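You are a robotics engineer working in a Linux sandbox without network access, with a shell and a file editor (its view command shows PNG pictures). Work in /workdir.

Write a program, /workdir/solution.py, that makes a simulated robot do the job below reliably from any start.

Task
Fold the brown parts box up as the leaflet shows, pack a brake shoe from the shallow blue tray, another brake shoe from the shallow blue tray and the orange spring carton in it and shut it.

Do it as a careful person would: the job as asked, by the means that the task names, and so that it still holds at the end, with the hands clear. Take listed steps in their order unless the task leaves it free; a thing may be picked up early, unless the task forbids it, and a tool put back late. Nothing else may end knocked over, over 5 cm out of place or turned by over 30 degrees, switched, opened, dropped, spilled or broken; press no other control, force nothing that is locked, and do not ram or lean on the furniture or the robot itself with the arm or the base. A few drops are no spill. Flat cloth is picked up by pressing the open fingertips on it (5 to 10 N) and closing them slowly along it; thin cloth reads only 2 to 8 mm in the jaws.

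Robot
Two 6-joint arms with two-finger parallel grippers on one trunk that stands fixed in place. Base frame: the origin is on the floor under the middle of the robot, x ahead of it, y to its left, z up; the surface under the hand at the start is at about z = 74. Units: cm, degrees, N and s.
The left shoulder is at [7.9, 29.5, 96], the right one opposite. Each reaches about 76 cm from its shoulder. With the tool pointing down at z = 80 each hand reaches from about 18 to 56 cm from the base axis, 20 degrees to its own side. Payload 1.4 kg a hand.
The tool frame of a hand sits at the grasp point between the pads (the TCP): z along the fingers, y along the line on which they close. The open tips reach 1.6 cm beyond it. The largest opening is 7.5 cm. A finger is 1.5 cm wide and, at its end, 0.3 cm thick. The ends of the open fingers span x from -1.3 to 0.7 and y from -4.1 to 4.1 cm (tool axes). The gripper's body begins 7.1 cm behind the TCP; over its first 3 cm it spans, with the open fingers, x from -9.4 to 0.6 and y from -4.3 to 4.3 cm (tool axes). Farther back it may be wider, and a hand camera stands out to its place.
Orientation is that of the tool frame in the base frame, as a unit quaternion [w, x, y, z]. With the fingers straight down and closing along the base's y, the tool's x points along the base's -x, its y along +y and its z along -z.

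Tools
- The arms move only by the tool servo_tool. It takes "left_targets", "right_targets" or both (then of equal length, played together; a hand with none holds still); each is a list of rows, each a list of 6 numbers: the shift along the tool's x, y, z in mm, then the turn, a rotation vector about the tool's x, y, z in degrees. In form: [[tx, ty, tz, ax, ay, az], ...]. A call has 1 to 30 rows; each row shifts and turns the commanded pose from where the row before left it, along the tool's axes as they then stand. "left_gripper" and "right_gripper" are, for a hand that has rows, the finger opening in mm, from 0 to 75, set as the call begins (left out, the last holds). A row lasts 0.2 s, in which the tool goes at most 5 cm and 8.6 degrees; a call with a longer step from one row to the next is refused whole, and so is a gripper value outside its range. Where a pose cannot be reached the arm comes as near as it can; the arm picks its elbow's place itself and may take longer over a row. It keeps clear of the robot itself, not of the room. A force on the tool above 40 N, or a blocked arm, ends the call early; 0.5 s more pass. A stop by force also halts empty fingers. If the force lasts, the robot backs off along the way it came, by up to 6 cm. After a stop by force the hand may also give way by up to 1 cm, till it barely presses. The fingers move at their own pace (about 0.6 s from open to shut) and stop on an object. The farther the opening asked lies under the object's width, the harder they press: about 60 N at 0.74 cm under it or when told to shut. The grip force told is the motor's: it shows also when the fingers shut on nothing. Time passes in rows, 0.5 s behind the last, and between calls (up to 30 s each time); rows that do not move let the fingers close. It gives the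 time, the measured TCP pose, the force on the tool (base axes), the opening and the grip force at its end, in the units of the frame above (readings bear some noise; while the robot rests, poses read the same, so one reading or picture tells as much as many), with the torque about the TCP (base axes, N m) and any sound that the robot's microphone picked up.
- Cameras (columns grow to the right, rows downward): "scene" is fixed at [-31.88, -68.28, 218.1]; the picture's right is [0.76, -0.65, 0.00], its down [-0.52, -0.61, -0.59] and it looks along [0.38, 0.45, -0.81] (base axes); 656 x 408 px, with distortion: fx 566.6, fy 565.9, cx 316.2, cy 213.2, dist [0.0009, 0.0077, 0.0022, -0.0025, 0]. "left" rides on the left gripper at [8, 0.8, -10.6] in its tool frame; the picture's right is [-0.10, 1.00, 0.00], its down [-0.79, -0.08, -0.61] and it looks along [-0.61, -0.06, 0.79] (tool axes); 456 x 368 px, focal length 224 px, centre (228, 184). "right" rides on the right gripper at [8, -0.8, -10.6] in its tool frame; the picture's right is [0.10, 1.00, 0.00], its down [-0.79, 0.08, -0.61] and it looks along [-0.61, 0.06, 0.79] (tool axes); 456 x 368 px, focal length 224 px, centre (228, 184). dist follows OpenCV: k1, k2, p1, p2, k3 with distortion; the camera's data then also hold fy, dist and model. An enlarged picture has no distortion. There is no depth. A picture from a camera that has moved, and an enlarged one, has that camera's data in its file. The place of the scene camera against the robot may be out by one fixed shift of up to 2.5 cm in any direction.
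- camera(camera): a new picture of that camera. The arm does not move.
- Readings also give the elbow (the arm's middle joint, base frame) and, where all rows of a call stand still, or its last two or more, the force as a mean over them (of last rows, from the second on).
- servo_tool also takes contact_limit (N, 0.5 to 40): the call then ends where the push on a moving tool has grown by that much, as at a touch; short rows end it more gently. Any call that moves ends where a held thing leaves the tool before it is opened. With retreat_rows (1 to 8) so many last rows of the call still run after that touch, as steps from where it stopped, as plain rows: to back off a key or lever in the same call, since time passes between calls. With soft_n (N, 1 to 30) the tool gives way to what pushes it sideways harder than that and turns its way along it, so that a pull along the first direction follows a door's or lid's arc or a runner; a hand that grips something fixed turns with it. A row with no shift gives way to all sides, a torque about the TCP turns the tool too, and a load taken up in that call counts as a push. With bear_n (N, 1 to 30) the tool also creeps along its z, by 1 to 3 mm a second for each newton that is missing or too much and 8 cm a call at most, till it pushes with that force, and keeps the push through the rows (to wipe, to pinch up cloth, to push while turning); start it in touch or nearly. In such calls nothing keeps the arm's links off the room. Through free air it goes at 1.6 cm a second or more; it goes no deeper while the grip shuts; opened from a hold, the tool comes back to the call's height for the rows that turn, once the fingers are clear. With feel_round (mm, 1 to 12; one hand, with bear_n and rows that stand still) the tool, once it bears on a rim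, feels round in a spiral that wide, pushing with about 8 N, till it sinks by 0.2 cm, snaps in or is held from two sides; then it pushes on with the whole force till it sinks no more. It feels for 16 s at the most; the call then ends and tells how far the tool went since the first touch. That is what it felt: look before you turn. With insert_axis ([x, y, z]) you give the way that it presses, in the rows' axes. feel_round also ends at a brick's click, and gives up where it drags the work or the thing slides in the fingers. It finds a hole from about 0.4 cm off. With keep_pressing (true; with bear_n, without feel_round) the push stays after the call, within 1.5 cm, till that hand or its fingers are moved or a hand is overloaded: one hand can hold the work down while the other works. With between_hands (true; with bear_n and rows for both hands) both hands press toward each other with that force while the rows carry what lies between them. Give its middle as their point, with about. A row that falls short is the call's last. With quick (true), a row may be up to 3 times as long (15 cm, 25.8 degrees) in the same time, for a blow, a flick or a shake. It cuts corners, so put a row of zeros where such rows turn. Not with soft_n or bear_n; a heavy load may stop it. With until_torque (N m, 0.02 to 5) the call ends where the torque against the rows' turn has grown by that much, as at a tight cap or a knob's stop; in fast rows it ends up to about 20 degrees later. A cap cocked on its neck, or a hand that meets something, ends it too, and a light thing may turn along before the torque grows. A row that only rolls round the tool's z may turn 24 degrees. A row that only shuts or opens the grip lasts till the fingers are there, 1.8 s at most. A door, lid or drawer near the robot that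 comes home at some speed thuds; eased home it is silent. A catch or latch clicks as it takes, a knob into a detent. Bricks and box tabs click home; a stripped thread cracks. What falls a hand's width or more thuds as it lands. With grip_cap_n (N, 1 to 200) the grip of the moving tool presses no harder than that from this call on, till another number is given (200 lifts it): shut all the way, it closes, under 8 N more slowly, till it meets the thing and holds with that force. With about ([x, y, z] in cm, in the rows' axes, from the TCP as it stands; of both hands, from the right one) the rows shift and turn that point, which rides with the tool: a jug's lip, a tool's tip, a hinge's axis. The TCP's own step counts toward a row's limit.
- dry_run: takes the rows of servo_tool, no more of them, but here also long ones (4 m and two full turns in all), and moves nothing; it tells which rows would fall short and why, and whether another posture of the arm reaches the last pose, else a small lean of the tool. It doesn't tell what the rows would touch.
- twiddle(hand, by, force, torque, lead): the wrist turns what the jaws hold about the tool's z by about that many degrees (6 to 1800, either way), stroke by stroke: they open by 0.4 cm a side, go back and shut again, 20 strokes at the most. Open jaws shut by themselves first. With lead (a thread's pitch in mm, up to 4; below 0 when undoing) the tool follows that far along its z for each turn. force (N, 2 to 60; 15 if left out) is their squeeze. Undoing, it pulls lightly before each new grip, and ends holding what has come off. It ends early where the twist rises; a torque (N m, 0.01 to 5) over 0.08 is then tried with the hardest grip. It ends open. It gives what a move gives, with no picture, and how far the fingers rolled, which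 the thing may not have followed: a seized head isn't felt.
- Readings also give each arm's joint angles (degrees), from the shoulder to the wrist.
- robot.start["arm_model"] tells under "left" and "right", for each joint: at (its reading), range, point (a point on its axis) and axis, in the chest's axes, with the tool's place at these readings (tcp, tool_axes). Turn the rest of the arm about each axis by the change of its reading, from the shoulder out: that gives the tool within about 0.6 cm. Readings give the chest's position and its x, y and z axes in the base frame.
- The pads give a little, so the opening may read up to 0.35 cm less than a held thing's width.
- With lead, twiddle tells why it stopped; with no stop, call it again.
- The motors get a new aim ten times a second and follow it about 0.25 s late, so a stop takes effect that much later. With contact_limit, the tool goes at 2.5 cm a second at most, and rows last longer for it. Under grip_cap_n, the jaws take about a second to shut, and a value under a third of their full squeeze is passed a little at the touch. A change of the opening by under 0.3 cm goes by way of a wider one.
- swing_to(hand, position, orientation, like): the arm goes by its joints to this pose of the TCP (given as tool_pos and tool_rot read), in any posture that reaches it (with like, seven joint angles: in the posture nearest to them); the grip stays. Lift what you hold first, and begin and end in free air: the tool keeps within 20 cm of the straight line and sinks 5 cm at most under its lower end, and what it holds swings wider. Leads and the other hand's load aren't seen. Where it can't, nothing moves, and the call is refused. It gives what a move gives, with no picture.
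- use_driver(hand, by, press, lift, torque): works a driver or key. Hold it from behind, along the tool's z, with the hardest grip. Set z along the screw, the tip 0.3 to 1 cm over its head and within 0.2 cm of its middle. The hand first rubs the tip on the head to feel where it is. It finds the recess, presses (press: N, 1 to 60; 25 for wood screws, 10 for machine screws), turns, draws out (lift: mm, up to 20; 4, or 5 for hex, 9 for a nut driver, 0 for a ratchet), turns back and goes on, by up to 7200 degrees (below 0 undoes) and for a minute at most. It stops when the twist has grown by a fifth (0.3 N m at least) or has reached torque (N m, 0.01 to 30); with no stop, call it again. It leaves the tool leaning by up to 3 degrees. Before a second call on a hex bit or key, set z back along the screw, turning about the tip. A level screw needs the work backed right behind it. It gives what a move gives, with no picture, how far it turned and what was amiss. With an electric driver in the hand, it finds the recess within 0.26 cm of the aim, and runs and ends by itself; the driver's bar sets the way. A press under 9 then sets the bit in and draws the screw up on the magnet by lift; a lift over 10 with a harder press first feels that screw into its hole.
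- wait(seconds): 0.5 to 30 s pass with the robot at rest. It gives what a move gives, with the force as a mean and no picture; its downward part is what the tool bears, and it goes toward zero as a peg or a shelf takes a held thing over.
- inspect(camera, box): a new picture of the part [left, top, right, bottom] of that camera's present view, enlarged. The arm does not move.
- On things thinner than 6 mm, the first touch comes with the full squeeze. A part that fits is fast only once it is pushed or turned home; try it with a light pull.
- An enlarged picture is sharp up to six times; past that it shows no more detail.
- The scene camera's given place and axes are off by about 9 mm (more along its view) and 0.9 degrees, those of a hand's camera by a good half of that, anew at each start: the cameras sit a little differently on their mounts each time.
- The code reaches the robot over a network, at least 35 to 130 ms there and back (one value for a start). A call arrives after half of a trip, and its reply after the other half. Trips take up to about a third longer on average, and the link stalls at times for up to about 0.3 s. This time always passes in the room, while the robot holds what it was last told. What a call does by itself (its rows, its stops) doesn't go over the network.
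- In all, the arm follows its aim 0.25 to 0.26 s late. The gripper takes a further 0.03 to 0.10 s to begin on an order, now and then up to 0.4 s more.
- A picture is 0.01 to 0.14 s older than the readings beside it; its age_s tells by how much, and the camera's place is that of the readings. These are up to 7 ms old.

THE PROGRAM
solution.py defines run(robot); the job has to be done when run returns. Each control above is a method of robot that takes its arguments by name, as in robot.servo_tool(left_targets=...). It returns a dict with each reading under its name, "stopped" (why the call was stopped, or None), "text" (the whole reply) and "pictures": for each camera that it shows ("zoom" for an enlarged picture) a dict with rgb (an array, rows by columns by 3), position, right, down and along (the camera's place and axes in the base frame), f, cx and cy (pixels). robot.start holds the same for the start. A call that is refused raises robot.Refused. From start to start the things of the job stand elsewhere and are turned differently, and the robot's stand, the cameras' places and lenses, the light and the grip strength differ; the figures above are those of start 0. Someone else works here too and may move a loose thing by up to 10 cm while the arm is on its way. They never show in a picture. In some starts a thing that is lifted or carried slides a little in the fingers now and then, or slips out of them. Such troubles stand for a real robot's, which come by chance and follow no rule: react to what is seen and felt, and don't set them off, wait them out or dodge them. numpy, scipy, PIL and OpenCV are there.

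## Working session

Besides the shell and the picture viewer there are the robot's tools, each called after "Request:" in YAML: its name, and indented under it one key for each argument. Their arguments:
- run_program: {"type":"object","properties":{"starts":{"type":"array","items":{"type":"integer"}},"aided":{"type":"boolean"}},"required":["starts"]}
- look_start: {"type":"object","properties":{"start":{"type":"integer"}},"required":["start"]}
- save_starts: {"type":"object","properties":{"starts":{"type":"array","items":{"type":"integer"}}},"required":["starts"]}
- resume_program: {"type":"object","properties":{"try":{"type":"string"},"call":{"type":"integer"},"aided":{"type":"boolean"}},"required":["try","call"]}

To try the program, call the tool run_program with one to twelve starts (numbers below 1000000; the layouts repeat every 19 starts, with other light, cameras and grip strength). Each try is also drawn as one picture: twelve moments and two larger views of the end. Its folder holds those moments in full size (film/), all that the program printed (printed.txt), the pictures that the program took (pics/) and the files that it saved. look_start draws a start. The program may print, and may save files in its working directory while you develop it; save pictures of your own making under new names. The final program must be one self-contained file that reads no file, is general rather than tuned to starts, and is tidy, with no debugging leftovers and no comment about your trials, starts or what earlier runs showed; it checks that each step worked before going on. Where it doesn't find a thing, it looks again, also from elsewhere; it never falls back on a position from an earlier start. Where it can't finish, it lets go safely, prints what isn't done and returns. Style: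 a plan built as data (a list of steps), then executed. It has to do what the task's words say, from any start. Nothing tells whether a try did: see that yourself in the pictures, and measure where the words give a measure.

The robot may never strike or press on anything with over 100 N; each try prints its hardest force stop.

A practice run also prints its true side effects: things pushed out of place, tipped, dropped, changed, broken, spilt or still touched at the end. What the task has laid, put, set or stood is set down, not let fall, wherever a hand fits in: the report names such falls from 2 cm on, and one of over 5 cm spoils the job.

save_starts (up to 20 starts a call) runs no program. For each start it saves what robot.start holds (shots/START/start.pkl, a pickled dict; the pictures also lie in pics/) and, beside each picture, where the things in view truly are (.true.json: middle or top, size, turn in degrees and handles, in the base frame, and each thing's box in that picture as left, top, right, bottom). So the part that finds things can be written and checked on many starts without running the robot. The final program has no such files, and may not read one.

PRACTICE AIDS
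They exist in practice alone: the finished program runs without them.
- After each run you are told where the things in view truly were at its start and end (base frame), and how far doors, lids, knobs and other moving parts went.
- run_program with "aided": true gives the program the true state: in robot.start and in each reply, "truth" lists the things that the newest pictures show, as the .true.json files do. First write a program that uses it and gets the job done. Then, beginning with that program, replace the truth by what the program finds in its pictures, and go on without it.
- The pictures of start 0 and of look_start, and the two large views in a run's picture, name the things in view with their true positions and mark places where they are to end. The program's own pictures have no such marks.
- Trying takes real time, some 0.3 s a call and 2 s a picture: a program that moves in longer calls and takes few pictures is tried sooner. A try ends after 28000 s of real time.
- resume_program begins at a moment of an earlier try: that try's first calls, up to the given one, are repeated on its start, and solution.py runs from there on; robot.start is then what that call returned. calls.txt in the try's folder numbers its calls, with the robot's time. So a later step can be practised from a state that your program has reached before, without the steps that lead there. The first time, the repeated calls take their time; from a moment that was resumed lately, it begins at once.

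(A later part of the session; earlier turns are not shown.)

```bash
cd /workdir && cat s/a_geom.py s/b_arm.py
```

```text
import contextlib
import functools
import itertools
import math
import re
from typing import NamedTuple

import cv2
import numpy as np
from scipy import spatial
from scipy.spatial.transform import Rotation

X, Y, UP = np.eye(3)
ZERO = np.zeros(3)
TABLE = 74.0


class Trouble(Exception):
    """A move or a step did not go as planned."""


# ---------------------------------------------------------------- geometry

def sin(degrees):
    return math.sin(math.radians(degrees))


def cos(degrees):
    return math.cos(math.radians(degrees))


def unit(v):
    v = np.asarray(v, float)
    return v / np.linalg.norm(v)


def from_rotvec(degrees):
    return cv2.Rodrigues(np.radians(np.asarray(degrees, float)))[0]


def rotvec(matrix):
    return np.degrees(Rotation.from_matrix(matrix).as_rotvec())


def rot(axis, degrees):
    return from_rotvec(unit(axis) * degrees)


def axes_from(z, x):
    """Tool axes with the fingers along z and the camera's side as near to x as can be."""
    z = unit(z)
    x = unit(np.asarray(x, float) - z * np.dot(x, z))
    return np.column_stack([x, np.cross(z, x), z])


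def wrapped(degrees, period=360):
    return (degrees + period / 2) % period - period / 2


# ---------------------------------------------------------------- kinematics

JOINT_RANGE = np.array([[-148, 173], [-88, 118], [2, 175], [-88, 88], [2, 178], [-118, 118]], float)
STIFFNESS = np.array([1.4, 1.4, 1.4, 0.175, 0.175, 0.175])    # N m a degree
FRICTION_LAG = np.array([0.12, 0.28, 0.28, 0.25, 0.25, 0.12])  # degrees
FLEX = np.array([0, 0.05, 0.01, 0.32, 0.59, 0])                # unread degrees a N m
PLAY = np.array([0, 0.05, 0.28, 0.14, 0.05, 0.31])             # unread degrees
TRUNK_LEAN = from_rotvec([-0.03, -1.07, -0.2])
TRUNK_SHIFT = np.array([-0.07, 0, -0.17])
UPPER_ARM, FOREARM, ELBOW_BEND = 26.4, 25.224, math.atan2(6, 24.5)
SHELF = (16.75, 43, 80.2, 85.6)  # the shelf that bears the arms: front, half width, bottom, top

# The hand's shape, in the tool's frame.
TIP = np.array([-0.15, 0, 1.6])
CUBE = np.array(list(itertools.product((-1, 1), repeat=3)))
FINGER = np.array([(0.6, 0, 1.6), (0.6, 0.3, 1.6), (-0.9, 0, 1.6), (-0.9, 0.3, 1.6), (0.6, 0, -5.5), (0.6, 2.6, -4.8),
                   (-9.4, 0, -5.2), (-9.4, 2.8, -5.2), (0.6, 2.8, -7.3)])
PALM = CUBE * (5.05, 4.8, 1.8) + (-4.35, 0, -7.2)
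WRIST = CUBE * (3.3, 3.3, 7) + (-4.4, 0, -14)
CAMERA = CUBE * (5, 2.5, 2.5) + (5.5, 0, -11.5)
HAND = np.vstack([PALM, WRIST, CAMERA])
BALLS = np.array([(8.2, 0, -12, 1.8), (-7.5, 0, -7.9, 3.9), (-3.8, 0, -17, 2.7), (-1.7, 0, -7.1, 3.7), (-0.55, 0, -2.9, 2.05),
                  (0, 0, 1, 0.8)])  # middles and radii of what the robot keeps clear of itself


def arm_base(side):
    return np.array([6.0, 30.0 * side, 96.0])


def joints_for(side, position, axes):
    """The joint angles of a tool pose, and how far (cm) the arm is from being stretched out."""
    wrist = position - 4.40 * axes[:, 0] - 16.62 * axes[:, 2] - arm_base(side)
    yaw = math.atan2(wrist[1], wrist[0])
    out, across = np.array([math.cos(yaw), math.sin(yaw), 0]), np.array([-math.sin(yaw), math.cos(yaw), 0])
    z = axes[:, 2]
    pitch = math.atan2(z @ out, z[2]) % (2 * math.pi)
    link = out * math.sin(pitch) + UP * math.cos(pitch)
    normal = out * math.cos(pitch) - UP * math.sin(pitch)
    sway = math.asin(np.clip(z @ across, -1, 1))
    roll = math.atan2(axes[:, 0] @ np.cross(z, normal), axes[:, 0] @ normal)
    end = wrist - 7.41 * link
    ahead, above = end @ out - 2.0, end[2]
    span = math.hypot(ahead, above)
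    bend = math.acos(np.clip((span ** 2 - UPPER_ARM ** 2 - FOREARM ** 2) / (2 * UPPER_ARM * FOREARM), -1, 1))
    shoulder = math.atan2(ahead, above) - math.atan2(FOREARM * math.sin(bend), UPPER_ARM + FOREARM * math.cos(bend))
    elbow = bend + ELBOW_BEND
    q = np.degrees([-side * yaw, shoulder, elbow, pitch - shoulder - elbow, math.pi / 2 + side * sway, -side * roll])
    return q, UPPER_ARM + FOREARM - span


class Chain:
    """An arm at given joint angles."""

    def __init__(self, side, q):
        yaw, shoulder, elbow, nod, sway, roll = np.radians(
            [-side * q[0], q[1], q[2], q[3], side * (q[4] - 90), -side * q[5]])
        out, across = np.array([math.cos(yaw), math.sin(yaw), 0]), np.array([-math.sin(yaw), math.cos(yaw), 0])

        def lean(angle):
            return out * math.sin(angle) + UP * math.cos(angle)

        link, normal = lean(shoulder + elbow + nod), lean(shoulder + elbow + nod + math.pi / 2)
        z = link * math.cos(sway) + across * math.sin(sway)
        x = normal * math.cos(roll) + np.cross(z, normal) * math.sin(roll)
        p = np.cumsum([arm_base(side), 2.0 * out, UPPER_ARM * lean(shoulder),
                       FOREARM * lean(shoulder + elbow - ELBOW_BEND), 7.41 * link, ZERO], axis=0)
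        self.side, self.points = side, p
        self.hinges = np.array([-side * UP, across, across, across, -side * normal, -side * z])
        self.position = p[5] + 4.40 * x + 16.62 * z
        self.axes = np.column_stack([x, np.cross(z, x), z])
        self.masses = [(1.15, (p[1] + p[2]) / 2), (0.69, p[2] + 0.73 * (p[3] - p[2])),
                       (0.46, p[3] + 6 * link - 4 * normal), (0.37, p[5]), (0.95, p[5] + 7 * z + 0.5 * x)]

    def torques(self, aim):
        """The joint torques (N m) that make the tool push and twist as `aim` asks."""
        levers = self.position + self.axes @ aim.at - self.points
        return np.cross(self.hinges, levers) @ aim.force / 100 + self.hinges @ aim.twist

    def clearance(self):
        """How far the hand and wrist are from the robot's shelf and shoulder."""
        middles = np.vstack([self.position + BALLS[:, :3] @ self.axes.T, self.points[3]])
        x, y, z = middles.T
        beyond = np.array([x - SHELF[0], np.abs(y) - SHELF[1], np.maximum(SHELF[2] - z, z - SHELF[3])])
        shelf = np.linalg.norm(np.maximum(beyond, 0), axis=0) + np.minimum(beyond.max(axis=0), 0)
        shoulder = np.linalg.norm(middles - arm_base(self.side), axis=1) - 7
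        return np.min(np.minimum(shelf, shoulder) - np.append(BALLS[:, 3], 4.2))

    def weight(self):
        torque = np.zeros(6)
        for count, (mass, centre) in enumerate(self.masses, 2):
            lever, hinge = centre - self.points[:count], self.hinges[:count]
            torque[:count] += 0.0981 * mass * (lever[:, 0] * hinge[:, 1] - lever[:, 1] * hinge[:, 0])
        return torque


# ---------------------------------------------------------------- arms

class Aim(NamedTuple):
    """The tool's point `at` is to be at `point`, turned as `axes`, and to bear on the work with `force` and `twist`."""
    point: np.ndarray
    axes: np.ndarray
    at: np.ndarray = TIP
    force: np.ndarray = ZERO
    twist: np.ndarray = ZERO

    def about(self, at):
        return self.point + self.axes @ (at - self.at)

    def shifted(self, by):
        return Aim(self.point + by, self.axes, self.at)

    def pushing(self, force):
        return self._replace(force=np.asarray(force, float))


FREE = Aim(ZERO, np.eye(3))


class Arm:
    """One arm: its errors against the readings, and moves that allow for them and for its soft joints."""

    def __init__(self, robot, name):
        self.robot, self.name = robot, name
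        self.side = 1 if name == 'left' else -1
        self.errors = np.zeros(15)  # joint zeros, base shift, camera shift, camera turn
        self.lag = np.zeros(6)
        self.load = []  # the solids that the hand carries, in the tool's frame
        self.in_step, self.pinning = True, False
        self.heard = ''
        self.take(robot.start)
        self.command = self.read
        self.aim = self.present()

    def take(self, reply):
        w, x, y, z = reply[self.name + '_tool_rot']
        self.read = np.array(reply[self.name + '_tool_pos'], float), Rotation.from_quat([x, y, z, w]).as_matrix()
        self.opening = reply[self.name + '_opening']
        self.heard += reply.get('heard') or ''

    def unread(self, q, aim=FREE):
        """How far the joints bend under their load without it showing in the readings."""
        chain = Chain(self.side, q)
        load = chain.weight() - chain.torques(aim)
        return load * FLEX + np.tanh(load / 0.1) * PLAY

    def pose_at(self, q, errors):
        chain, base = Chain(self.side, q + errors[:6]), arm_base(self.side)
        return base + TRUNK_LEAN @ (chain.position - base) + TRUNK_SHIFT + errors[6:9], TRUNK_LEAN @ chain.axes

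    def joints(self, aim=FREE):
        q = joints_for(self.side, *self.read)[0]
        return q + self.unread(q, aim)

    def present(self, aim=FREE):
        """Where the point of `aim` truly is, under its load."""
        position, axes = self.pose_at(self.joints(aim), self.errors)
        return Aim(position + axes @ aim.at, axes, aim.at)

    def solve(self, aim):
        """The joint readings at which the tool truly is at `aim`, and their room to the limits."""
        base = arm_base(self.side)
        position = base + TRUNK_LEAN.T @ (aim.about(ZERO) - base - TRUNK_SHIFT - self.errors[6:9])
        q, slack = joints_for(self.side, position, TRUNK_LEAN.T @ aim.axes)
        q = q - self.errors[:6] - self.unread(q, aim)
        return q, min(*(q - JOINT_RANGE[:, 0]), *(JOINT_RANGE[:, 1] - q), 5 * slack)

    def motors(self, q, aim):
        """The arm as it has to be commanded, so that at the readings `q` it bears on the work as `aim` asks."""
        return Chain(self.side, q + self.lag + Chain(self.side, q).torques(aim) / STIFFNESS)

    def clearance(self, *aims):
        return min(self.motors(self.solve(aim)[0], aim).clearance() for aim in aims)

    def room(self, *aims):
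        """The least room at the aims, to the joints' limits (degrees) and to the robot's own body (4 for a cm)."""
        return min(*(self.solve(aim)[1] for aim in aims), 4 * self.clearance(*aims))

    def path(self, aims, pace):
        """Aims for single rows, easing into the last."""
        last, rows = self.aim, []
        for aim in aims:
            start, turn = last.about(aim.at), rotvec(last.axes.T @ aim.axes)
            count = max(np.linalg.norm(aim.point - start) / pace, np.linalg.norm(turn) / min(7.5, 5 * pace),
                        np.linalg.norm(aim.force - last.force) / 4, 1)
            shares = list(np.arange(1, math.ceil(count) + 1) / math.ceil(count))
            if aim is aims[-1] and pace > 1:
                shares[-1:] = [1 - part * shares[0] for part in (0.4, 0.1, 0)]
            rows += [Aim(start + (aim.point - start) * s, last.axes @ from_rotvec(turn * s), aim.at,
                         last.force + (aim.force - last.force) * s, last.twist + (aim.twist - last.twist) * s)
                     for s in shares]
            last = aim
        return rows

    def move(self, *aims, via=(), pace=3.0, grip=None, cap=200, rest=0):
        """Goes roughly `via` some places, then through the aims, at `pace` cm a row; `cap` limits the grip's force."""
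        aims = aims or (self.aim,)
        if min(self.solve(aim)[1] for aim in aims) < -2:
            raise Trouble(f'the {self.name} hand cannot reach its place')
        before, poses = self.solve(self.aim)[0], []
        for aim in self.path((*via, *aims), pace) + [aims[-1]] * rest:
            for dodge in np.arange(0, 6, 0.3):
                q = np.clip(self.solve(aim._replace(point=aim.point + dodge * X))[0], *(JOINT_RANGE + (0.5, -0.5)).T)
                if self.motors(q, aim).clearance() > 0.6:
                    break
            self.lag = np.clip(self.lag + q - before, -FRICTION_LAG, FRICTION_LAG)
            chain = self.motors(q, aim)
            poses.append((chain.position, chain.axes))
            before = q
        self.aim = aims[-1]
        halt = self.play(poses, grip, cap)
        if halt:
            self.command = self.read
            self.loosen()
            self.recover()
            raise Trouble(f'the {self.name} arm was halted: {halt}')

    def travel(self, goal, *then, height=9.0, grip=None):
        """Rises till the tips are `height` over the table, crosses over by the joints and comes down at `goal`."""
        if not self.in_step:
            self.recover()
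        ends = [Aim(aim.about(TIP), aim.axes) for aim in (self.aim, goal)]
        ends = [aim.shifted(UP * max(0.0, TABLE + height - aim.point[2])) for aim in ends]
        first, last = (self.solve(aim)[0] for aim in ends)
        count, between = math.ceil(np.abs(last - first).max() / 15), []
        for share in np.arange(1, count) / max(count, 1):
            q = first + (last - first) * share
            position, axes = self.pose_at(q + self.unread(q), self.errors)
            tip = position + axes @ TIP
            tip[2] = ends[0].point[2] + (ends[1].point[2] - ends[0].point[2]) * share
            between.append(Aim(tip, axes))
        self.move(goal, *then, via=(ends[0], *between, ends[1]), grip=grip)

    def play(self, poses, grip=None, cap=200):
        """Sends commanded poses as rows; gives the reason if the robot did not play them all."""
        rows, goals = [], []
        for goal, (position, axes) in enumerate(poses):
            start, turned = self.command
            turn = rotvec(turned.T @ axes)
            count = math.ceil(max(np.linalg.norm(position - start) / 4.8, np.linalg.norm(turn) / 8.4, 1))
            for index in range(count):
                shift = (turned @ from_rotvec(turn * index / count)).T @ (position - start) * 10
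                rows.append([float(value) / count for value in (*shift, *turn)])
                goals.append(goal)
            self.command = position, axes
        options = {} if grip is None else {self.name + '_gripper': float(np.clip(grip * 10, 0, 75)), 'grip_cap_n': cap}
        for first in range(0, len(rows), 30):
            reply = self.robot.servo_tool(**{self.name + '_targets': rows[first:first + 30]}, **options)
            self.take(reply)
            self.other.take(reply)
            halt = reply['stopped'] or next((reply[key] for key in reply if 'out of reach' in key), None)
            if reply['stopped']:
                for arm in (self, self.other):
                    arm.command, arm.in_step = arm.read, False
            if halt and 'left the tool' in halt and not self.load:
                row = re.search(r'row (\d+)', halt)
                if self.other.aim.force.any():
                    self.other.move()
                return self.play(poses[goals[min(first + int(row.group(1)) - 1 if row else first, len(goals) - 1)]:],
                                 grip if options else None, cap)
            if halt:
                return halt
            options = {}
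        return None

    def resync(self):
        """Makes the commanded pose known again."""
        x, y, z, w = Rotation.from_matrix(self.read[1]).as_quat()
        try:
            reply = self.robot.swing_to(hand=self.name, position=self.read[0].tolist(), orientation=[w, x, y, z])
        except self.robot.Refused:
            return
        self.command, self.in_step = self.read, True
        self.take(reply)

    def loosen(self):
        """Lets go of any card between the fingers."""
        if not self.load and not self.pinning and self.opening < 6:
            self.play([self.command] * 2, grip=max(2.5, self.opening + 1))

    def recover(self):
        """After a halt the commanded pose is unknown: lifts the hand free and sets it anew."""
        if not self.in_step:
            self.command = self.read
        self.pinning = False
        goal = self.read[0][2] + 2
        for _ in range(4):
            position, axes = self.command
            if self.play([(position + UP * rise, axes) for rise in (1, 2, 3)]) or self.read[0][2] > goal:
                break
        self.command, self.in_step = self.read, False
        self.resync()
        self.aim = self.present()
```

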